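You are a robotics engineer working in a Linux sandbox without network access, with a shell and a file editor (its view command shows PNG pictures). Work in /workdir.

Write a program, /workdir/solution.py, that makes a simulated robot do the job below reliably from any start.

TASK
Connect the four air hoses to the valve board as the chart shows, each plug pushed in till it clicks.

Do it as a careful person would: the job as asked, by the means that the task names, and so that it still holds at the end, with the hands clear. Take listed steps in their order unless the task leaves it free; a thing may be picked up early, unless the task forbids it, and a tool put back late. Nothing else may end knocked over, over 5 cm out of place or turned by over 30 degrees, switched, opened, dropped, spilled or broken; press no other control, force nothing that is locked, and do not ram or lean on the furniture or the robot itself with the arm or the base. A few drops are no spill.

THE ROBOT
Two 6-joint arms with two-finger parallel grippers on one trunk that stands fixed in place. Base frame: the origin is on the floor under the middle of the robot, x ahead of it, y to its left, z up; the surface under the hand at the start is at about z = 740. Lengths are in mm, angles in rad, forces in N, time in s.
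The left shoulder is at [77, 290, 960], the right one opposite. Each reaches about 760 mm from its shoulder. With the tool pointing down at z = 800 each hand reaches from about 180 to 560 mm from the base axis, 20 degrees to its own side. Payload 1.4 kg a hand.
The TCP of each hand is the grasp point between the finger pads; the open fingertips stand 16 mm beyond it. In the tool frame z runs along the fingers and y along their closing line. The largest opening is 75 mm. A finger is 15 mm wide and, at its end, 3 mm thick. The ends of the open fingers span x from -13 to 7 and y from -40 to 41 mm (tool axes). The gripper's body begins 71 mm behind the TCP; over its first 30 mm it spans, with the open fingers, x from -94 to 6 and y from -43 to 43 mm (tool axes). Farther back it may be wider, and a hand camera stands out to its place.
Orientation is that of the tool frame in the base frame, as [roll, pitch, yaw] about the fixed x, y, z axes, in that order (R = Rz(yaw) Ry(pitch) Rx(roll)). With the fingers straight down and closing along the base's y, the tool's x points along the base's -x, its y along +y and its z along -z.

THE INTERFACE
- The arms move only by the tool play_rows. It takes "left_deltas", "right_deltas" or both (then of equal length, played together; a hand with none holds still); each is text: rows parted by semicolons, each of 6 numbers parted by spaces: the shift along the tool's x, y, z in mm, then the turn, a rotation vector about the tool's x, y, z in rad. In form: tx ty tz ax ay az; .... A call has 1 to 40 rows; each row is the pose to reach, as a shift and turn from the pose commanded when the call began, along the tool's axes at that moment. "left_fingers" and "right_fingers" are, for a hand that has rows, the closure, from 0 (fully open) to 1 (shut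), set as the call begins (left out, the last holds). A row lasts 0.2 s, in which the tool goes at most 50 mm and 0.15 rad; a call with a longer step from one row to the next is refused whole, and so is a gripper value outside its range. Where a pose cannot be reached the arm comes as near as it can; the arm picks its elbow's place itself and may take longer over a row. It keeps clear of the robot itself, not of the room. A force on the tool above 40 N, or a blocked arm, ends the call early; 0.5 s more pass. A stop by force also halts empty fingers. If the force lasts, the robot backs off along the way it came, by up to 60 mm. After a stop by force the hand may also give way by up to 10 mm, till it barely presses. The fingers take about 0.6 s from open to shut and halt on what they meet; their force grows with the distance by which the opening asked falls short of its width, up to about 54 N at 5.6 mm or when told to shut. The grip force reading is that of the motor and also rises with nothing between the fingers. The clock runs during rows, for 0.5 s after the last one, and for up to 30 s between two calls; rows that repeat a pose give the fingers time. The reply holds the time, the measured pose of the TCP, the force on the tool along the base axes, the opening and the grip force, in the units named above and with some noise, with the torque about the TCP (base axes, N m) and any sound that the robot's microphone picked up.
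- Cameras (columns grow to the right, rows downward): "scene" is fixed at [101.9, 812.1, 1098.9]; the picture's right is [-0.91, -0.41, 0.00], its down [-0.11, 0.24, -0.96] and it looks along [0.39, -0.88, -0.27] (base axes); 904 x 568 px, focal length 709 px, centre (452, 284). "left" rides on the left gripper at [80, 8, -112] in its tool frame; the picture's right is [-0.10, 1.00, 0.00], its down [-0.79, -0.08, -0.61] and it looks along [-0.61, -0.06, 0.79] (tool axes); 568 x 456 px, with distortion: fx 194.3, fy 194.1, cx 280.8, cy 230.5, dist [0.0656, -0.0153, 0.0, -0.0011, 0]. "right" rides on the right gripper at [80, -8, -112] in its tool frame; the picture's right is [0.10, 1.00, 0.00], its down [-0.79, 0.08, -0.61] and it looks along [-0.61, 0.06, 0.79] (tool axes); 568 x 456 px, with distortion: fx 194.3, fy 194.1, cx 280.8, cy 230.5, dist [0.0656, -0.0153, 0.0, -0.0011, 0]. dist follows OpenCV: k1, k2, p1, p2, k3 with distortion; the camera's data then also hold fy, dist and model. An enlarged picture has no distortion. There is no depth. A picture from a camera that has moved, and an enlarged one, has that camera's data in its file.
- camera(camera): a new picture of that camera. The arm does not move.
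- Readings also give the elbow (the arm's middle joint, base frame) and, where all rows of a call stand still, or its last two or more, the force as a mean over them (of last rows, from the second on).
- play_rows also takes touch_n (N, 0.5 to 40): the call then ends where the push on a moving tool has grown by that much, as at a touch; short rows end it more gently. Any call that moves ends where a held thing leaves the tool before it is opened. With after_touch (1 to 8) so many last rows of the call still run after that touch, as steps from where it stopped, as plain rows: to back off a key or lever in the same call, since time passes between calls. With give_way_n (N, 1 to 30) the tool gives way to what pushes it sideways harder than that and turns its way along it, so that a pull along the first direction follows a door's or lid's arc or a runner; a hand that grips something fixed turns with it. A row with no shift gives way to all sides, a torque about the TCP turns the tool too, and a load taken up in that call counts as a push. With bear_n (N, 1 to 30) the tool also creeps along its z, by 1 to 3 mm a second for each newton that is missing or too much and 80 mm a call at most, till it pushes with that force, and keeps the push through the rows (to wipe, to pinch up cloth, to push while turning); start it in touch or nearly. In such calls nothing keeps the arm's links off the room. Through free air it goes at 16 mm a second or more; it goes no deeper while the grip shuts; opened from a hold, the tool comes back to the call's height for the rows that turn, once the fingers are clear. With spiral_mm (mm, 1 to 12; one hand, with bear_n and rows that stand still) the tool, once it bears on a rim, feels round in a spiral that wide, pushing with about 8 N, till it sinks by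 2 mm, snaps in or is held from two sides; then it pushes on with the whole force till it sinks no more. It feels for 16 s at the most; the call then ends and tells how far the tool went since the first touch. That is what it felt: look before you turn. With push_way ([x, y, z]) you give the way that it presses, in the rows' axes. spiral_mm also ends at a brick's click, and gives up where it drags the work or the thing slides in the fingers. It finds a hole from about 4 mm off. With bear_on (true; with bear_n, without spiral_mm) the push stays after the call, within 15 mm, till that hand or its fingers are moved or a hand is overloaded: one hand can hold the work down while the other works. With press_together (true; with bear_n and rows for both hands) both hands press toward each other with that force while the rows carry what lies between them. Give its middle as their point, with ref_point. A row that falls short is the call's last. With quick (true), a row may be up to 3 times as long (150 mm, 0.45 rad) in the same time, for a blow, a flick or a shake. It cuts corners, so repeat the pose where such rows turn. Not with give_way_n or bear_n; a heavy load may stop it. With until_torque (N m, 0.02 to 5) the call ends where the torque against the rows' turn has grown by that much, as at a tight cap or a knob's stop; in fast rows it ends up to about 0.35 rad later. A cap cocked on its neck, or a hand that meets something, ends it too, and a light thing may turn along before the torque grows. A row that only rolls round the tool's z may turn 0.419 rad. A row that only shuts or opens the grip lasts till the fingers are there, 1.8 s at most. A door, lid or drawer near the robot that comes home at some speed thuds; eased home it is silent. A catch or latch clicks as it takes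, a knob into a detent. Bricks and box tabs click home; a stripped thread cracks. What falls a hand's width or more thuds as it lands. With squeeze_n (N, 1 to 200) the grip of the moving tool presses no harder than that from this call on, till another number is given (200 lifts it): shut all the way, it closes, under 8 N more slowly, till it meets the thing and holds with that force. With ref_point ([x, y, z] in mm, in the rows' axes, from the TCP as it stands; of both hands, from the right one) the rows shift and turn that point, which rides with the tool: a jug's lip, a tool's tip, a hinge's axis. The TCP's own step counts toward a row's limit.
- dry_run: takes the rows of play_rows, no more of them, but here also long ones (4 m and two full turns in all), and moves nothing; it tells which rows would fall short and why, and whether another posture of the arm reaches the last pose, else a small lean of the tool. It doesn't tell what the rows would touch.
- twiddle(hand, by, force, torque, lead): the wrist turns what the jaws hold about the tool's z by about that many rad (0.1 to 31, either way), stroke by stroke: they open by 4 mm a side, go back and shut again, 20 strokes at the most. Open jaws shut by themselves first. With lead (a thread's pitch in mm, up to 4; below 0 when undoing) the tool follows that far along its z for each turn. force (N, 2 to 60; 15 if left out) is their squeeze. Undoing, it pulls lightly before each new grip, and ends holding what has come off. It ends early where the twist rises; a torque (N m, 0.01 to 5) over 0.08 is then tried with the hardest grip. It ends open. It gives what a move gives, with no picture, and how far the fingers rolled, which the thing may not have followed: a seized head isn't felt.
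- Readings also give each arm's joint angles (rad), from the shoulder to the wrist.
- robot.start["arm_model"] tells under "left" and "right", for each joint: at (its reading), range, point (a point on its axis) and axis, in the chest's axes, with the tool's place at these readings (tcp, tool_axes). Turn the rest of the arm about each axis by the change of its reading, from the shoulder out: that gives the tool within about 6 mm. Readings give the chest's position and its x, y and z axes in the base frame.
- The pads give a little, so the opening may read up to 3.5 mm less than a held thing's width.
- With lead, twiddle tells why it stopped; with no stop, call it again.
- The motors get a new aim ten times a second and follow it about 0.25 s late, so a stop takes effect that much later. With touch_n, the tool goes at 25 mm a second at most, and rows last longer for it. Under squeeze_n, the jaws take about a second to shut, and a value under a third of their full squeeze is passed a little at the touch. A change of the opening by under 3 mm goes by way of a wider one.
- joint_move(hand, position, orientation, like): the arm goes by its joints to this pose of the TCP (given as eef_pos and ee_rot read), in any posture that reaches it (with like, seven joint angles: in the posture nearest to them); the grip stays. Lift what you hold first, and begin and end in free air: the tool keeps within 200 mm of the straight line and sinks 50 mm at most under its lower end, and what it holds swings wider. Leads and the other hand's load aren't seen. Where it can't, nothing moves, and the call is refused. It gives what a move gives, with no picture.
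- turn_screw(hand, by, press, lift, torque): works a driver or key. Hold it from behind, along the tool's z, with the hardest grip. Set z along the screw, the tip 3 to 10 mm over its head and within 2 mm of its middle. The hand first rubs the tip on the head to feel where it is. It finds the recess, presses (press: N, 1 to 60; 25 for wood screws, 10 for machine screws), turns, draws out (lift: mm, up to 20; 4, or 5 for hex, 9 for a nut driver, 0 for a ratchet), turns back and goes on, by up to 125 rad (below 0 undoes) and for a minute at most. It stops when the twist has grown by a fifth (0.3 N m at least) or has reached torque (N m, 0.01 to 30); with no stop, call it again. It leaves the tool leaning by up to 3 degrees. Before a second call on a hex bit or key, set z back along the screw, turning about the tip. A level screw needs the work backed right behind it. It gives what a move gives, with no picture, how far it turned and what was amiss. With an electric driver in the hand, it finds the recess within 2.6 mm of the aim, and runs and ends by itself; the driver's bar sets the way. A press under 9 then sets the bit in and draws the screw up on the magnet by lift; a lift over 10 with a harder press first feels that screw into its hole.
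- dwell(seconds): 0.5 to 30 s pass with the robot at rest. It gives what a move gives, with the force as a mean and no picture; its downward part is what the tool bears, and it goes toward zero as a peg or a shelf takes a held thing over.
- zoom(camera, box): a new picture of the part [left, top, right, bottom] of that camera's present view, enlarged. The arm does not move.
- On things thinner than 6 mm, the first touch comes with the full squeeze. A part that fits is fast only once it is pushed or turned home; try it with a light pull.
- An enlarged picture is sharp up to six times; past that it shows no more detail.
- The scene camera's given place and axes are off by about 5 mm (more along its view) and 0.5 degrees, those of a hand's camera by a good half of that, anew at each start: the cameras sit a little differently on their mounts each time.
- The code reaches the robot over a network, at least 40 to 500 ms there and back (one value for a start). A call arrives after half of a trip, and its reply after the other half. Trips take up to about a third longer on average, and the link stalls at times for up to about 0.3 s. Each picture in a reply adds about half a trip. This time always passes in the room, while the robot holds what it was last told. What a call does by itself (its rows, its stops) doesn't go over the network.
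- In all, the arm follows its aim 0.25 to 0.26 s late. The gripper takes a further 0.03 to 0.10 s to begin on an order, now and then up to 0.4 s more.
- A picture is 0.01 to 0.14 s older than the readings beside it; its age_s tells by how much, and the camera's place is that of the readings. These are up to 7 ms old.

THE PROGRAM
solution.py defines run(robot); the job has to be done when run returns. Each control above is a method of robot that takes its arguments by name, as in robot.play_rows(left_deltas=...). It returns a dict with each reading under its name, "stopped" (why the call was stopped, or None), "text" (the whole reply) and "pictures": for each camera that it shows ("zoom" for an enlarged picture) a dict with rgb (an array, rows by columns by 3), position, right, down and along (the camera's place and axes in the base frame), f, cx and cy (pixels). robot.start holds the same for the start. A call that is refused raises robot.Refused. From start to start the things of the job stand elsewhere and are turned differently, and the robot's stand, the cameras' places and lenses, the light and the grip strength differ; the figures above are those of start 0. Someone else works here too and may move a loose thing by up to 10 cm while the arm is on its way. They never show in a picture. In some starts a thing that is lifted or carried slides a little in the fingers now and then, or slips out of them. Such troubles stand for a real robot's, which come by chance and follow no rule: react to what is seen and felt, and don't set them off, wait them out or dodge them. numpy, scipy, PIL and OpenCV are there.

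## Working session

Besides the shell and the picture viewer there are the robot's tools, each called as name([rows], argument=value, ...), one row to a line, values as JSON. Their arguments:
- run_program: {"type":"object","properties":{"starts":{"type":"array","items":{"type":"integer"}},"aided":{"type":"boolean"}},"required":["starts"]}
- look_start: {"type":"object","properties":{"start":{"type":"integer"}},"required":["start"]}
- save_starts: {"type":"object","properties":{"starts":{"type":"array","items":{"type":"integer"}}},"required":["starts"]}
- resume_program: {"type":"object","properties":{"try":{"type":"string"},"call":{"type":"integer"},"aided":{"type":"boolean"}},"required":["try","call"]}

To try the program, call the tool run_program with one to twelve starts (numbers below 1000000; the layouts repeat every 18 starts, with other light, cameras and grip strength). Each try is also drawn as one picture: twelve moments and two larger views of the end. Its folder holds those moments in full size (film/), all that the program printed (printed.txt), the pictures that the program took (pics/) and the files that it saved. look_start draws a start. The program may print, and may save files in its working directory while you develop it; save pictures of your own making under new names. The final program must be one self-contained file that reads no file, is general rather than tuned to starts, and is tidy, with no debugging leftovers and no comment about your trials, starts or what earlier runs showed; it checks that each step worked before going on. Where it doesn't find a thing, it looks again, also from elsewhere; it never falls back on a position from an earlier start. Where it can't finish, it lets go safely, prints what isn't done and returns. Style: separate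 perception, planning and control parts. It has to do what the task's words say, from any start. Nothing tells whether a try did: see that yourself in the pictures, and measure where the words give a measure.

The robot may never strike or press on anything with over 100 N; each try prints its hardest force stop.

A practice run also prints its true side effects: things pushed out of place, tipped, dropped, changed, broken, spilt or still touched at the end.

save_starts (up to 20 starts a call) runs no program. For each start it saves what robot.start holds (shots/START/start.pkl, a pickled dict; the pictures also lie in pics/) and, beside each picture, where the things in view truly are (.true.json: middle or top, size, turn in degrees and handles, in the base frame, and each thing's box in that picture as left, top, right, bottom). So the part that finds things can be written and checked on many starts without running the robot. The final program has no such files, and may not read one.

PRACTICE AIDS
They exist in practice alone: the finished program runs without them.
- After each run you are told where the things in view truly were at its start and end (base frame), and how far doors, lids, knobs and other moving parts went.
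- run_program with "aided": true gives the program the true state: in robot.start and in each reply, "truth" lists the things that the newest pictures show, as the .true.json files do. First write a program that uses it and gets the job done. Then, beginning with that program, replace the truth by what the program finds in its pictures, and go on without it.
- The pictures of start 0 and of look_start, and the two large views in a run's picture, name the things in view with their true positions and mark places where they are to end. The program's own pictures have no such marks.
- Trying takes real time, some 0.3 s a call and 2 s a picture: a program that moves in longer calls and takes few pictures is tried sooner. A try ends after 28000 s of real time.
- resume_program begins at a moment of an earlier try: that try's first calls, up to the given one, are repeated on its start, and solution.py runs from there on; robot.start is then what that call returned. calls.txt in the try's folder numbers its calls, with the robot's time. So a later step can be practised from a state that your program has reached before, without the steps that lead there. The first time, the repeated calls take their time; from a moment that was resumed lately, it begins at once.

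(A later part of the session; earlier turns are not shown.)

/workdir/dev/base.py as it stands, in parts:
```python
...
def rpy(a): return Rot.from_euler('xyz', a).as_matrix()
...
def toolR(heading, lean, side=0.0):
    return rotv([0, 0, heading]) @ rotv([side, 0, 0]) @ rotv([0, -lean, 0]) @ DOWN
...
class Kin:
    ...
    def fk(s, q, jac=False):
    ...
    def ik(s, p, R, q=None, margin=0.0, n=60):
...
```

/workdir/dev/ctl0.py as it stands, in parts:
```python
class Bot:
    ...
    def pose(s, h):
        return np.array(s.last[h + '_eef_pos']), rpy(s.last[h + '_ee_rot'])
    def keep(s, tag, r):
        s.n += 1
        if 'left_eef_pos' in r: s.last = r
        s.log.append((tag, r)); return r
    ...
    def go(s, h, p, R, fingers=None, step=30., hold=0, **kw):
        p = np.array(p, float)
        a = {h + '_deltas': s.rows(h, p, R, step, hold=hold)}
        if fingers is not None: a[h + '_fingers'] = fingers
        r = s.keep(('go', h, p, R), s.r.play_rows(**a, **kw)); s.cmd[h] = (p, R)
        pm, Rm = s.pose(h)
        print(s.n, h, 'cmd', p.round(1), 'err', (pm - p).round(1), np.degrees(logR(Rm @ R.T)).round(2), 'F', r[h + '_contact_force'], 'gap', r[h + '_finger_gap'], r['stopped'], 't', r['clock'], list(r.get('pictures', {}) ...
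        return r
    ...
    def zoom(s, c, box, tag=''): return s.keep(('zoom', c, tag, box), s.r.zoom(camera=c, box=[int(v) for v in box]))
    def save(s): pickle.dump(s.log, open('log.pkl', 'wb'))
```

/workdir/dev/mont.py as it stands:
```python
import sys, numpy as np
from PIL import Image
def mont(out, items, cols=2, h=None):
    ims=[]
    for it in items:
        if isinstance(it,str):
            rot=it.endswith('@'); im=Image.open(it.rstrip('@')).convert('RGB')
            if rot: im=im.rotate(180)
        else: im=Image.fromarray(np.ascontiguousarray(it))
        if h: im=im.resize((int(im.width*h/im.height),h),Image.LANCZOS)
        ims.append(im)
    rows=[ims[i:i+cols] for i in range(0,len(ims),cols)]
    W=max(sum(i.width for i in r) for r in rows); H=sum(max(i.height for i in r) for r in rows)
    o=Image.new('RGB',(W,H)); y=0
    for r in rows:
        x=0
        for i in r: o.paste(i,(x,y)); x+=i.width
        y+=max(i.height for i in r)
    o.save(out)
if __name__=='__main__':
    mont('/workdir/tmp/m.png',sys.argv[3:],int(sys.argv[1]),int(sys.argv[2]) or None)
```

View /workdir/tmp/a.png

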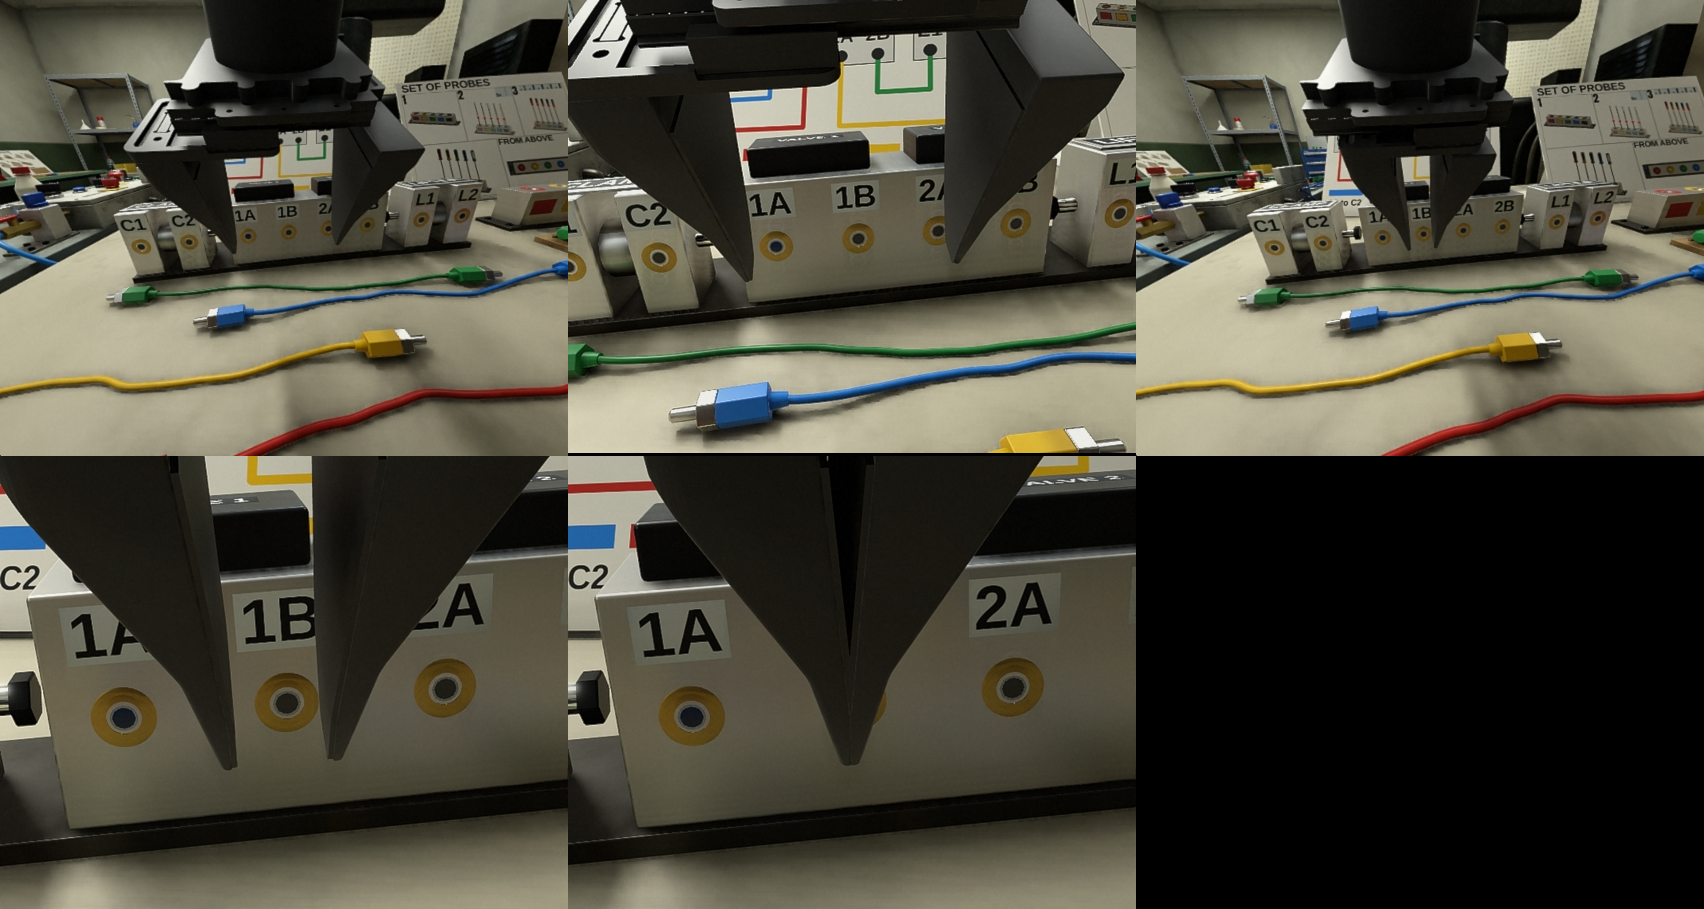

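View /workdir/tmp/m.png

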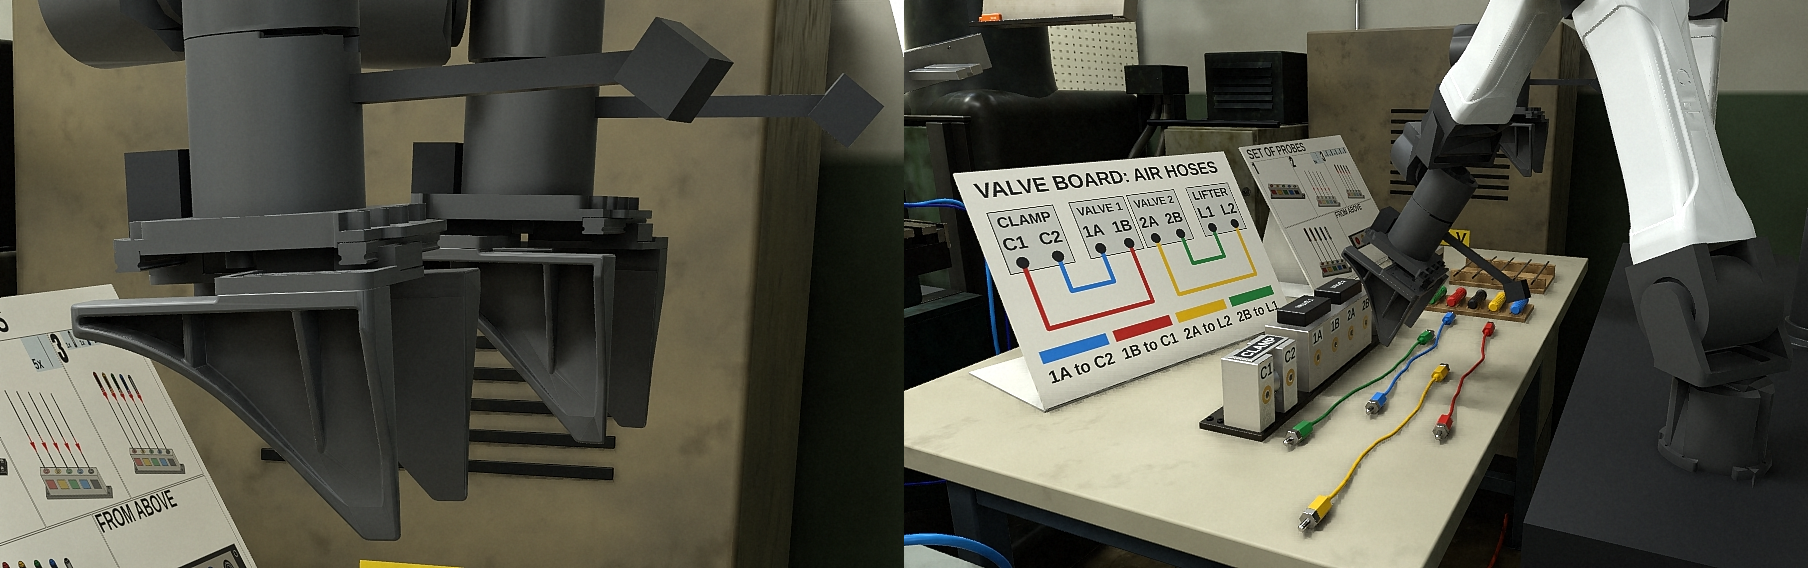

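```bash
cd /workdir/dev && cat > fit1.py <<'EOF'
from base import *
np.set_printoptions(precision=3,suppress=True,linewidth=200)
L=pickle.load(open('../runs/003_start0/log.pkl','rb'))
st=L[0][1]; k=Kin(st,'left')
E=[];T=[]
for tag,r in L:
    if tag[0]=='go' and tag[1]=='left':
        qr=np.array(r['left_joint angles'])[J]
        p,R=k.fk(qr)
        qm,_=k.ik(np.array(r['left_eef_pos']),rpy(r['left_ee_rot']),qr)
        qc,_=k.ik(tag[2],tag[3],qr)
        Jc=k.fk(qm,True)[2].copy(); Jc[:3]/=1000
        tau=Jc.T@np.r_[r['left_contact_force'],r['left_ft_torque']]
        E.append(qc-qm);T.append(tau)
        print((p-r['left_eef_pos']).round(1),((qm-qr)*1000).round(1),((qc-qm)*1000).round(1),tau.round(2))
E=np.array(E);T=np.array(T)
for i in range(6): print(i,np.polyfit(E[2:,i],T[2:,i],1),np.corrcoef(E[2:,i],T[2:,i])[0,1])
EOF
python3 fit1.py
```

```text
[-0.2 -0.5  0.2] [-1.1  0.   0.8 -0.5  0.6 -1.3] [  6.7  -7.2  20.7 -39.2  25.   11.1] [ 0.26 -0.38 -1.21 -0.75 -0.1   0.  ]
[ 0.1 -0.1  0.2] [ 0.4  0.8 -0.6  1.2  1.3  1.2] [  7.2  20.2   3.2 -38.4  23.6  15.3] [-0.18  0.14 -0.02 -0.01  0.02 -0.06]
[ 0.3 -0.6  0.5] [-0.2  0.3  0.9  1.2  0.6  1.1] [ 5.7 20.7  1.6 -9.4 13.4 11.3] [-0.62 -0.31 -0.38 -0.12  0.25 -0.07]
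[-0.1  0.2 -0.6] [ 0.5 -1.1 -0.7  0.9  1.3  1.8] [ 5.1 20.1  1.2 -9.1 12.6  9.7] [-0.11 -0.38 -0.12  0.1   0.1  -0.1 ]
[-0.2  0.  -0.4] [-0.9 -0.8 -0.8  1.1 -1.4  0.7] [ 3.7 22.9 -3.3 -8.9 14.1  7.9] [ 0.11  0.01  0.58  0.45 -0.06 -0.12]
[-0.2  0.   0.1] [-0.7  0.6 -0.7  0.1 -0.8 -0.1] [ 2.5 21.4 -7.7 -7.8 12.3  5.8] [-0.12  0.28  1.05  0.7   0.06 -0.13]
[-0.7 -0.3 -0.3] [-1.3 -0.2 -0.8 -0.   0.8 -0.2] [  1.3  21.4 -12.4  -7.2   9.4   3.1] [ 0.19  0.08  1.05  0.78 -0.08 -0.11]
[-0.4  0.1 -0.2] [-1.  -0.  -0.9 -0.1 -1.2 -0.2] [  0.3  23.5 -17.4  -6.4  10.3   1.4] [-0.06  0.49  1.45  0.93  0.02 -0.16]
[-0.1 -0.4  0.3] [-1.   0.8 -0.4  1.3 -0.3  0.8] [  1.   19.4 -10.8  -8.5  10.6   2.2] [ 0.1  -0.33  0.7   0.65  0.   -0.1 ]
[-0.1 -0.5  0.1] [-1.3 -0.5  1.3 -1.1 -1.  -1.1] [ 3.2 17.6 -7.9 -6.5 12.5  6.8] [-0.03 -0.17  0.65  0.58  0.07 -0.12]
[0.3 0.  0.1] [ 0.4 -0.1  0.6 -0.1 -0.3  0.5] [ 4.4 14.1 -2.5 -7.8 13.   8. ] [-0.45 -0.05  0.25  0.22  0.16 -0.06]
[0.4 0.1 0.1] [ 0.7 -0.1  0.5  0.1 -0.1  0.9] [ 6.8 10.9  2.2 -8.4 14.1 10.5] [ 0.18  0.16  0.3   0.19 -0.08 -0.07]
[ 0.1 -0.1  0. ] [-0.5 -0.8  1.4 -1.3 -1.4 -0.6] [ 8.9  8.6  6.  -7.4 16.6 14.8] [ 0.   -0.25 -0.39 -0.17 -0.04 -0.01]
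[-0.   0.2 -0.2] [-0.  -0.6 -0.1 -0.2 -1.   0.2] [11.3  5.2 10.1 -8.8 17.4 14.8] [-0.29 -0.56 -0.7  -0.29  0.13 -0.07]
[-0.5  0.1 -0.3] [-0.6  0.5 -1.9  0.9  0.7  0.8] [ 10.8   1.1  12.4 -10.1  16.9  13.1] [-0.04 -1.03 -1.38 -0.62  0.11 -0.01]
[-0.5 -0.1 -0.1] [-1.   0.2 -0.5 -0.6 -0.3 -0.2] [11.1 -1.6 12.5 -9.8 19.1 14.1] [-0.45 -0.23 -0.85 -0.52  0.13 -0.01]
[-0.1 -0.1  0.2] [-0.4  0.4  0.  -0.2 -0.   0.3] [ 7.6  1.2  7.4 -9.  17.6 10.7] [-0.08 -0.2  -0.25 -0.08  0.05 -0.07]
[-0.1 -0.2  0.3] [-0.6  0.4  0.5 -0.8 -0.1  0.1] [ 4.9  4.3  2.3 -8.1 16.5  8. ] [ 0.06 -0.19 -0.16 -0.01 -0.   -0.07]
[-0.2 -0.4  0.4] [-1.1  0.3  1.2 -1.5 -0.3 -0.4] [ 2.6  7.5 -2.9 -7.  15.5  5.7] [-0.14  0.14  0.23  0.15 -0.   -0.06]
[ 0.2 -0.1  0.4] [-0.1  0.   1.7 -2.1 -0.7 -1.3] [ 0.6 10.9 -8.1 -6.1 14.6  3.8] [-0.31  0.08  0.64  0.49  0.14 -0.11]
[-0.9 -0.1 -0.1] [-2.   0.1  0.1 -3.  -1.1 -2.2] [ 0.9  7.2 -2.7 -8.4 13.9  2.1] [-0.16  0.03  0.32  0.24  0.07 -0.07]
[-0.7  0.2 -0.1] [-1.6  0.6 -1.2 -1.3 -1.6  0.5] [ -0.2   3.    4.4 -13.3  13.2  -1.3] [ 0.2   0.19  0.31  0.18 -0.11 -0.01]
[-0.7 -0.1 -0.3] [-2.1 -0.5 -0.3 -1.2 -1.8 -0. ] [ -2.3   0.5   9.3 -16.5  12.3  -3.4] [ 0.05 -0.24 -0.36 -0.15  0.01 -0.01]
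[ 0.1 -0.  -0.3] [-0.7 -1.   0.   0.7 -2.1 -0.6] [ -4.5  -2.6  14.7 -19.7  11.4  -5.5] [ 0.36 -0.6  -0.9  -0.42 -0.14  0.09]
[ 0.1  0.1 -0.2] [-0.5 -0.5 -0.2  0.6 -2.  -0.4] [ -2.    0.6   9.2 -16.4  12.5  -3.1] [ 0.17 -0.41 -0.72 -0.37 -0.06  0.02]
[-0.4 -0.5 -0.2] [-2.1 -0.5 -0.3  0.8 -1.8 -0. ] [  0.3   4.1   3.5 -13.4  13.5  -0.8] [ 0.28 -0.42 -0.51 -0.21 -0.14  0.06]
[-0.3 -0.4 -0.1] [-1.8 -0.3 -0.2  0.6 -1.7  0.3] [  2.7   7.5  -2.3 -10.   14.5   1.5] [-0.17 -0.14  0.03  0.1   0.05 -0.04]
[-0.1 -0.3 -0.1] [-1.  -0.4 -0.1  0.9 -1.4 -0.9] [ 2.6 11.3 -8.2 -7.1 15.3  3.4] [ 0.09  0.06  0.44  0.33 -0.03 -0.05]
[-0.2 -0.3 -0.1] [-1.3  0.2 -1.   1.5 -1.  -0.2] [  4.5  14.4 -13.2  -4.6  16.1   5.3] [-0.61  0.1   1.17  0.86  0.26 -0.19]
[0.2 0.1 0. ] [-0.  -0.1 -0.2  0.7 -1.4 -0.9] [  6.   16.3 -17.7  -0.5  17.6   8.7] [-0.29  0.29  1.4   0.96  0.13 -0.17]
[-0.4 -0.2 -0.3] [-1.5 -1.4  1.2 -2.3 -1.4 -1.3] [  8.1  21.3 -20.    3.7  18.7  11.6] [-0.66  0.22  1.58  1.11  0.28 -0.22]
[-0.6 -0.1 -0.4] [-1.1 -0.1 -1.2  0.6  0.5  1. ] [  8.3  21.9 -22.2   4.8  18.   10. ] [-0.63  0.26  1.63  1.13  0.27 -0.22]
[-0.1 -0.6  0.1] [-1.  -0.1  0.3  1.1  0.5  1.2] [  5.5  17.9 -15.2   0.4  16.8   7.1] [-0.31  0.16  1.17  0.82  0.17 -0.19]
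[-0.2 -0.6  0. ] [-1.7 -1.1  1.7 -1.  -1.3 -0.1] [  3.6  15.3 -10.7  -0.7  17.5   5.8] [ 0.06  0.24  0.75  0.48 -0.05 -0.09]
[-0.5 -0.2 -0.3] [-0.6  0.1 -1.2  1.   2.   0.9] [ 1.8 10.5 -4.1 -3.8 13.   2.2] [ 0.14 -0.01  0.14  0.11 -0.1  -0.01]
[-0.3 -0.1 -0.4] [-0.1 -0.3 -1.   1.1  1.9  0.6] [ 0.7  7.2  1.6 -7.2 12.  -0.1] [ 0.1  -0.15 -0.13 -0.03 -0.05 -0.03]
[-0.2 -0.  -0.4] [ 0.2 -0.5 -0.7  0.5  1.5 -0.3] [ 0.4  4.3 -1.  -1.3 12.5  0.8] [ 0.01 -0.2  -0.19 -0.06 -0.02 -0.01]
[-0.3 -0.1 -0.6] [-0.  -1.  -0.8  1.2  1.5 -0.3] [ 1.6  1.8 -3.1  3.3 12.4  0.8] [-0.07 -0.35 -0.18 -0.02  0.02  0.02]
[-0.1 -0.2 -0.2] [ 0.2 -0.9  1.  -0.7  1.5 -0.3] [ 0.4 -1.4 -5.2  8.6 12.4  0.8] [-0.23  0.34  0.65  0.36  0.05 -0.06]
[-0.2 -0.3 -0.4] [-0.2 -1.2  0.6 -0.   1.4 -0.5] [ 1.8 -4.2 -7.  13.2 12.5  0.9] [ 0.39  0.64  0.58  0.19 -0.19  0.  ]
[-0.3 -0.4 -0.4] [-0.7 -1.6  1.3 -0.9  0.9 -0.4] [ 1.3 -0.7 -5.5  8.8 13.1  0.8] [-0.28 -0.04 -0.07 -0.06  0.08 -0.01]
[-0.1 -0.2 -0.2] [-0.4 -1.4  1.4 -1.1  0.  -0. ] [ 1.   2.2 -3.3  3.6 12.9  0.4] [ 0.18 -0.14 -0.25 -0.16 -0.11  0.04]
[-0.3  0.  -0.6] [-0.2 -0.8 -1.1  1.2  0.4 -0.5] [ 1.8  4.7 -0.6 -2.  12.5  1. ] [ 0.07 -0.09  0.06  0.09 -0.02 -0.03]
[-0.2  0.  -0.5] [-0.2 -0.7 -0.8  0.7  0.3 -0.7] [ 0.8  7.7  1.3 -6.8 12.6  1.2] [-0.07 -0.37 -0.05  0.1   0.05 -0.  ]
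[-0.2  0.1 -0.3] [ 0.2 -0.2 -0.7  0.3  0.6 -0.1] [  1.4  10.2   3.5 -11.7  12.4   0.6] [-0.39  0.02  0.2   0.15  0.11 -0.05]
[-0.1  0.1 -0.3] [ 0.2 -0.3 -0.5  0.2  0.5 -0.3] [  0.4  13.4   5.6 -16.9  12.5   0.8] [-0.18 -0.36 -0.2   0.04  0.07 -0.07]
[-0.1 -0.1 -0.1] [-0.5  0.2 -1.1  1.4 -0.5 -1.1] [  2.1  16.3   8.2 -21.5  13.5   1.6] [-0.25 -0.55 -0.24  0.03  0.16 -0.07]
[-0.2  0.  -0.7] [-0.1 -0.7 -1.9  2.9  0.8  1.9] [  0.7  18.4  11.1 -23.3  12.2  -1.5] [-0.13 -0.57 -0.22  0.08  0.08 -0.05]
[-0.1 -0.2 -0.4] [-0.9 -0.9 -0.9  2.3 -1.   0.6] [  1.5  15.1   8.2 -15.3  14.   -0.1] [ 0.44 -0.43 -0.2   0.03 -0.13 -0.05]
[-0.2 -0.2  0.1] [-1.1  0.7 -0.7  0.4 -1.1  0.4] [  1.7  12.4   5.8 -10.2  14.    0. ] [ 0.09 -0.05  0.05  0.08 -0.03  0.01]
[0.  0.1 0.1] [-0.3  0.4 -0.3  0.2 -1.2  0.2] [ 1.9  9.6  3.1 -4.7 14.1  0.2] [-0.36 -0.32 -0.14  0.01  0.17 -0.04]
[ 0.  -0.   0.1] [ 0.1  1.2 -1.7  2.5  0.5  1.2] [ 1.5  5.7  2.3 -1.6 12.4 -0.8] [ 0.2   0.02  0.32  0.23 -0.08 -0.  ]
0 [-37.325   0.03 ] -0.4732099814702
1 [ 8.267 -0.19 ] 0.20733328372746637
2 [-68.362   0.09 ] -0.9169857985019965
3 [20.753  0.333] 0.38163045985031496
4 [22.188 -0.275] 0.44148255031203004
5 [-6.358 -0.034] -0.4763211348748591
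```

```bash
cd /workdir/dev && cat >> ctl0.py <<'EOF'
    def zoom_at(s, c, P, k, tag=''):
        """zoom k times on the point P (base frame)"""
        m = s.r.start['pictures'][c]
        if c == 'scene': pos, A = m['position'], np.array([m['right'], m['down'], m['along']])
        else:
            p0, R0 = np.array(s.r.start[c + '_eef_pos']), rpy(s.r.start[c + '_ee_rot'])
            p, R = s.pose(c); D = R @ R0.T
            pos = p + D @ (m['position'] - p0); A = np.array([m['right'], m['down'], m['along']]) @ D.T
        v = A @ (np.array(P) - pos); H, W = m['rgb'].shape[:2]
        u = m['f'] * v[:2] / v[2] + [m['cx'], m['cy']]
        w, h = W / k / 2, H / k / 2
        u = np.clip(u, [w, h], [W - w, H - h])
        return s.zoom(c, [u[0] - w, u[1] - h, u[0] + w, u[1] + h], tag)
EOF
cat > e2.py <<'EOF'
def run(robot):
    b = Bot(robot); d = np.radians
    b.keep('start', robot.start)
    b.go('right', [300, -330, 1000], toolR(0, 0))
    b.go('left', [300, 330, 1000], toolR(0, 0))
    b.zoom_at('scene', [480, 0, 780], 2.8)
    b.zoom_at('scene', [346, -234, 747], 6)
    b.zoom_at('scene', [490, -150, 780], 6)
    for h, sg in (('left', 1), ('right', -1)):
        for (x, y, z, hd, ln) in [(340, 20, 930, 0, 25), (340, 20, 930, 0, 45), (330, 180, 900, -25, 35), (340, -100, 900, 25, 35), (400, 120, 840, 0, 35), (400, -60, 840, 0, 35),
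                                  (400, 20, 1000, 0, 15), (330, 250, 880, -60, 35), (380, 300, 860, -75, 35), (350, -50, 870, 45, 35), (300, 100, 1000, 0, 0), (300, 100, 860, 0, 50), (340, 20, 930, 0, 25)]:
            b.go(h, [x, sg * y, z], toolR(d(sg * hd), d(ln)), fingers=1, hold=2)
            b.zoom_at(h, [480, 0 if abs(hd) > 10 else sg * y / 2, 760], 1.6 if z < 880 else 2)
        b.go(h, [300, sg * 330, 1000], toolR(0, 0))
    b.save()
EOF
cat base.py ctl0.py e2.py > ../solution.py
```

```text
(no output)
```

run_program(starts=[10,13], aided=true)

```text
start 10: the program ran to its end; ended at 79 s after 59 calls; force stops 0; side effects: none; picture: runs/004_start10/film.png
truly, at the start (base frame, mm): blue air hose middle [394.0, -49.0, 743.0]; blue hose plug middle [412.0, 131.0, 747.0], turned 60.0 degrees; blue hose plug middle [402.0, -229.0, 747.0], turned 85.0 degrees; red air hose middle [330.0, -54.0, 743.0]; red hose plug middle [314.0, 126.0, 747.0], turned 96.0 degrees; red hose plug middle [346.0, -234.0, 747.0], turned 78.0 degrees; yellow air hose middle [357.0, 82.0, 743.0]; yellow hose plug middle [382.0, 261.0, 747.0], turned 84.0 degrees; yellow hose plug middle [338.0, -98.0, 747.0], turned 89.0 degrees; green air hose middle [439.0, 86.0, 743.0]; green hose plug middle [451.0, 266.0, 747.0], turned 71.0 degrees; green hose plug middle [426.0, -94.0, 747.0], turned 84.0 degrees; blue handle middle [311.0, -345.0, 757.0], turned 84.0 degrees; yellow handle middle [347.0, -345.0, 757.0], turned 84.0 degrees; black handle middle [383.0, -345.0, 757.0], turned 84.0 degrees; handle board middle [383.0, -345.0, 745.0], turned -90.0 degrees
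truly, at the end (base frame, mm): blue air hose middle [394.0, -49.0, 743.0]; blue hose plug middle [412.0, 131.0, 747.0], turned 60.0 degrees; blue hose plug middle [402.0, -229.0, 747.0], turned 85.0 degrees; red air hose middle [330.0, -54.0, 743.0]; red hose plug middle [314.0, 126.0, 747.0], turned 96.0 degrees; red hose plug middle [346.0, -234.0, 747.0], turned 78.0 degrees; yellow air hose middle [357.0, 82.0, 743.0]; yellow hose plug middle [382.0, 261.0, 747.0], turned 84.0 degrees; yellow hose plug middle [338.0, -98.0, 747.0], turned 89.0 degrees; green air hose middle [439.0, 86.0, 743.0]; green hose plug middle [451.0, 266.0, 747.0], turned 71.0 degrees; green hose plug middle [426.0, -94.0, 747.0], turned 84.0 degrees; blue handle middle [311.0, -345.0, 757.0], turned 84.0 degrees; yellow handle middle [347.0, -345.0, 757.0], turned 84.0 degrees; black handle middle [383.0, -345.0, 757.0], turned 84.0 degrees; handle board middle [383.0, -345.0, 745.0], turned -90.0 degrees
truly, parts that move: air supply valve turns from 0 (shut) to 90 (open) degrees: 90 at the start, 90 to 90 on the way, 90 at the end
ft cmd [ 400.   20. 1000.] err [-0.7 -1.   8.5] [-0.79 -1.79  0.55] F [-3.8, 2.8, -2.0] gap 0.0 None t 21.9 []
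21 left cmd [330. 250. 880.] err [-0.2  1.5 -2.6] [0.48 0.97 0.77] F [2.6, -0.2, 0.6] gap 0.0 None t 25.0 []
23 left cmd [380. 300. 860.] err [-4.7 -0.1 -1.5] [ 0.59 -0.02  0.43] F [-4.2, -1.6, -0.8] gap 0.0 None t 26.7 []
25 left cmd [350. -50. 870.] err [1.8 3.1 3.2] [-0.75  0.05 -0.62] F [-2.5, 5.4, -0.4] gap 0.0 None t 31.4 []
27 left cmd [ 300.  100. 1000.] err [ -0.8  -1.2 -10.4] [1.69 0.93 0.59] F [-0.9, 0.5, -3.3] gap 0.0 None t 34.4 []
29 left cmd [300. 100. 860.] err [ 1.9 -0.8  3.3] [-0.4   1.01 -0.26] F [1.5, -0.4, 2.5] gap 0.0 None t 37.1 []
31 left cmd [340.  20. 930.] err [-3.  -0.1  1.9] [ 0.07 -0.9  -1.14] F [-2.8, 3.8, -2.0] gap 0.0 None t 38.9 []
33 left cmd [ 300.  330. 1000.] err [ 0.9  0.  -2.1] [ 1.03 -1.42  1.71] F [-3.4, -0.5, -2.6] gap 0.0 None t 41.8 []
34 right cmd [340. -20. 930.] err [-8.1 -6.1 -0.5] [-0.62  1.39  0.79] F [-2.6, -4.3, -1.3] gap 0.0 None t 45.0 []
36 right cmd [340. -20. 930.] err [-1.1  0.4 -6.1] [-0.86  1.68  0.19] F [3.2, 3.3, 0.3] gap 0.0 None t 46.7 []
38 right cmd [ 330. -180.  900.] err [3.2 0.6 1.2] [-0.11  0.07 -1.07] F [3.0, 1.6, 0.5] gap 0.0 None t 48.9 []
40 right cmd [340. 100. 900.] err [-2.6  2.4  6.5] [1.01 0.54 0.86] F [-3.0, -8.4, -1.8] gap 0.0 None t 52.0 []
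42 right cmd [ 400. -120.  840.] err [ 0.3 -2.  -5.2] [-0.97  0.8  -1.05] F [3.0, 2.3, -1.0] gap 0.0 None t 54.7 []
44 right cmd [400.  60. 840.] err [-2.7  0.6  8.5] [ 1.06 -0.06  0.95] F [-3.1, -5.2, 0.8] gap 0.0 None t 57.0 []
46 right cmd [ 400.  -20. 1000.] err [1.2 0.7 3.2] [ 0.8  -1.28 -0.67] F [-5.0, -2.9, -3.0] gap 0.0 None t 59.2 []
48 right cmd [ 330. -250.  880.] err [ 2.  -2.2  1.7] [-0.55  0.63 -1.11] F [3.1, 0.1, 0.5] gap 0.0 None t 62.3 []
50 right cmd [ 380. -300.  860.] err [-2.1 -0.1  0.6] [-0.85 -0.09 -0.64] F [-2.2, 0.9, -0.8] gap 0.0 None t 64.1 []
52 right cmd [350.  50. 870.] err [0.9 1.4 6.3] [0.93 0.03 0.37] F [-3.8, -7.4, -0.8] gap 0.0 None t 68.8 []
54 right cmd [ 300. -100. 1000.] err [  0.9   1.  -10.4] [-1.12  0.81 -0.89] F [-0.1, 1.1, -1.3] gap 0.0 None t 71.6 []
56 right cmd [ 300. -100.  860.] err [0.7 1.9 3.4] [0.66 0.72 0.16] F [1.5, 0.1, 1.8] gap 0.0 None t 74.3 []
58 right cmd [340. -20. 930.] err [-0.8  0.4  4.8] [ 0.3  -1.58  0.63] F [-1.8, -3.3, -0.9] gap 0.0 None t 76.2 []
60 right cmd [ 300. -330. 1000.] err [ 3.  -1.  -0.6] [-0.86 -1.42 -1.99] F [-3.1, 0.2, -1.5] gap 0.0 None t 79.1 []

start 13: the program ran to its end; ended at 99 s after 59 calls; force stops 0; side effects: none; picture: runs/004_start13/film.png
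truly, at the start (base frame, mm): blue air hose middle [382.0, 83.0, 743.0]; blue hose plug middle [362.0, 262.0, 747.0], turned 88.0 degrees; blue hose plug middle [402.0, -97.0, 747.0], turned 86.0 degrees; red air hose middle [299.0, -24.0, 743.0]; red hose plug middle [289.0, 157.0, 747.0], turned 95.0 degrees; red hose plug middle [310.0, -204.0, 747.0], turned 76.0 degrees; yellow air hose middle [309.0, 77.0, 743.0]; yellow hose plug middle [293.0, 256.0, 747.0], turned 85.0 degrees; yellow hose plug middle [325.0, -103.0, 747.0], turned 84.0 degrees; green air hose middle [432.0, -14.0, 743.0]; green hose plug middle [430.0, 166.0, 747.0], turned 76.0 degrees; green hose plug middle [434.0, -195.0, 747.0], turned 89.0 degrees; blue handle middle [311.0, -345.0, 757.0], turned 84.0 degrees; yellow handle middle [347.0, -345.0, 757.0], turned 84.0 degrees; black handle middle [383.0, -345.0, 757.0], turned 84.0 degrees; handle board middle [383.0, -345.0, 745.0], turned -90.0 degrees
truly, at the end (base frame, mm): blue air hose middle [382.0, 83.0, 743.0]; blue hose plug middle [362.0, 262.0, 747.0], turned 88.0 degrees; blue hose plug middle [402.0, -97.0, 747.0], turned 86.0 degrees; red air hose middle [299.0, -24.0, 743.0]; red hose plug middle [289.0, 157.0, 747.0], turned 95.0 degrees; red hose plug middle [310.0, -204.0, 747.0], turned 76.0 degrees; yellow air hose middle [309.0, 77.0, 743.0]; yellow hose plug middle [293.0, 256.0, 747.0], turned 85.0 degrees; yellow hose plug middle [325.0, -103.0, 747.0], turned 84.0 degrees; green air hose middle [432.0, -14.0, 743.0]; green hose plug middle [430.0, 166.0, 747.0], turned 76.0 degrees; green hose plug middle [434.0, -195.0, 747.0], turned 89.0 degrees; blue handle middle [311.0, -345.0, 757.0], turned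 84.0 degrees; yellow handle middle [347.0, -345.0, 757.0], turned 84.0 degrees; black handle middle [383.0, -345.0, 757.0], turned 84.0 degrees; handle board middle [383.0, -345.0, 745.0], turned -90.0 degrees
truly, parts that move: air supply valve turns from 0 (shut) to 90 (open) degrees: 90 at the start, 90 to 90 on the way, 90 at the end
ft cmd [ 400.   20. 1000.] err [1.7 1.3 6.3] [-0.46 -1.62  0.59] F [-5.5, 4.8, -4.3] gap 0.0 None t 27.4 []
21 left cmd [330. 250. 880.] err [ 2.1  2.4 -0.6] [0.5  0.49 1.01] F [1.8, -0.4, 0.8] gap 0.0 None t 31.1 []
23 left cmd [380. 300. 860.] err [-2.5  0.1 -1.5] [ 1.26 -0.08  0.65] F [-3.5, -2.3, 0.1] gap 0.0 None t 33.5 []
25 left cmd [350. -50. 870.] err [1.8 2.3 5.1] [-0.71  0.01 -0.33] F [-3.7, 6.5, -0.7] gap 0.0 None t 38.8 []
27 left cmd [ 300.  100. 1000.] err [ 0.2  0.8 -9.6] [1.52 0.75 0.65] F [0.1, -0.1, -2.4] gap 0.0 None t 42.6 []
29 left cmd [300. 100. 860.] err [ 0.8 -1.   2.8] [-0.47  0.78 -0.46] F [1.1, 1.5, 1.7] gap 0.0 None t 45.9 []
31 left cmd [340.  20. 930.] err [0.9 2.5 4.3] [-0.09 -1.58 -0.65] F [-3.5, 2.7, -1.1] gap 0.0 None t 48.5 []
33 left cmd [ 300.  330. 1000.] err [ 0.9  1.9 -2.8] [ 1.15 -1.41  1.82] F [-3.9, -0.4, -2.3] gap 0.0 None t 52.0 []
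34 right cmd [340. -20. 930.] err [-5.7 -3.7 -2.8] [-0.82  1.22  0.64] F [-2.2, -4.6, -1.6] gap 0.0 None t 55.7 []
36 right cmd [340. -20. 930.] err [ 0.2  0.5 -6.3] [-0.74  1.51  0.42] F [2.2, 4.3, 1.4] gap 0.0 None t 58.1 []
38 right cmd [ 330. -180.  900.] err [4.5 0.6 1.7] [ 0.02 -0.44 -1.02] F [3.6, 1.3, 1.0] gap 0.0 None t 61.1 []
40 right cmd [340. 100. 900.] err [-1.4  1.3  5.6] [0.66 0.7  0.71] F [-3.2, -8.2, -2.0] gap 0.0 None t 64.9 []
42 right cmd [ 400. -120.  840.] err [-0.6 -1.  -5.4] [-1.06  0.8  -1.06] F [4.3, 3.2, -0.9] gap 0.0 None t 68.2 []
44 right cmd [400.  60. 840.] err [-1.6 -0.9  5.2] [ 0.73 -0.12  1.01] F [-3.0, -5.6, -0.5] gap 0.0 None t 71.2 []
46 right cmd [ 400.  -20. 1000.] err [ 0.  -1.2  0.9] [ 0.19 -1.1  -0.55] F [-6.6, -5.2, -3.7] gap 0.0 None t 74.2 []
48 right cmd [ 330. -250.  880.] err [ 3.  -1.7 -0.5] [-0.92  0.57 -1.11] F [3.6, -0.9, -0.3] gap 0.0 None t 78.0 []
50 right cmd [ 380. -300.  860.] err [-3.4  0.7 -2.7] [-1.28  0.27 -0.53] F [-4.2, 2.2, -0.9] gap 0.0 None t 80.3 []
52 right cmd [350.  50. 870.] err [ 0.7 -1.2  5.8] [0.71 0.01 0.68] F [-2.9, -7.3, -0.6] gap 0.0 None t 85.6 []
54 right cmd [ 300. -100. 1000.] err [ -1.3  -0.2 -12.2] [-1.81  0.93 -0.59] F [-0.9, 0.6, -3.0] gap 0.0 None t 89.2 []
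56 right cmd [ 300. -100.  860.] err [0.5 2.5 5. ] [0.73 0.72 0.53] F [-0.1, -0.3, 2.2] gap 0.0 None t 92.5 []
58 right cmd [340. -20. 930.] err [ 0.5 -1.6  1.3] [ 0.03 -1.01  0.79] F [-3.5, -2.9, -1.2] gap 0.0 None t 95.1 []
60 right cmd [ 300. -330. 1000.] err [-1.1 -0.5 -1.7] [-1.14 -0.9  -1.59] F [-4.0, 0.3, -2.6] gap 0.0 None t 98.7 []
```

```bash
cd /workdir/runs; ls; cd 004_start10/pics; ls *.png | wc -l; python3 /workdir/dev/mont.py 2 0 $(ls *zoom.png | head -3) ../../005_start13/pics/003_zoom.png; cp /workdir/tmp/m.png /workdir/tmp/a.png; python3 /workdir/dev/mont.py 4 360 $(ls *zoom.png | tail -26 | head -13 | sed 's/$/@/')
```

```text
002_start10
003_start0
004_start10
004_start13
32Traceback (most recent call last):
  File "/workdir/dev/mont.py", line 21, in <module>
    mont('/workdir/tmp/m.png',sys.argv[3:],int(sys.argv[1]),int(sys.argv[2]) or None)
    ~~~~^^^^^^^^^^^^^^^^^^^^^^^^^^^^^^^^^^^^^^^^^^^^^^^^^^^^^^^^^^^^^^^^^^^^^^^^^^^^^
  File "/workdir/dev/mont.py", line 7, in mont
    rot=it.endswith('@'); im=Image.open(it.rstrip('@')).convert('RGB')
                             ~~~~~~~~~~^^^^^^^^^^^^^^^^
    fp = builtins.open(filename, "rb")
FileNotFoundError: [Errno 2] No such file or directory: '../../005_start13/pics/003_zoom.png'
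```

```bash
cd /workdir/runs/004_start10/pics; python3 /workdir/dev/mont.py 2 0 $(ls *zoom.png | head -3) ../../004_start13/pics/003_zoom.png; cp /workdir/tmp/m.png /workdir/tmp/a.png; python3 /workdir/dev/mont.py 4 360 $(ls *zoom.png | tail -26 | head -12 | sed 's/$/@/')
```

```text
(no output)
```

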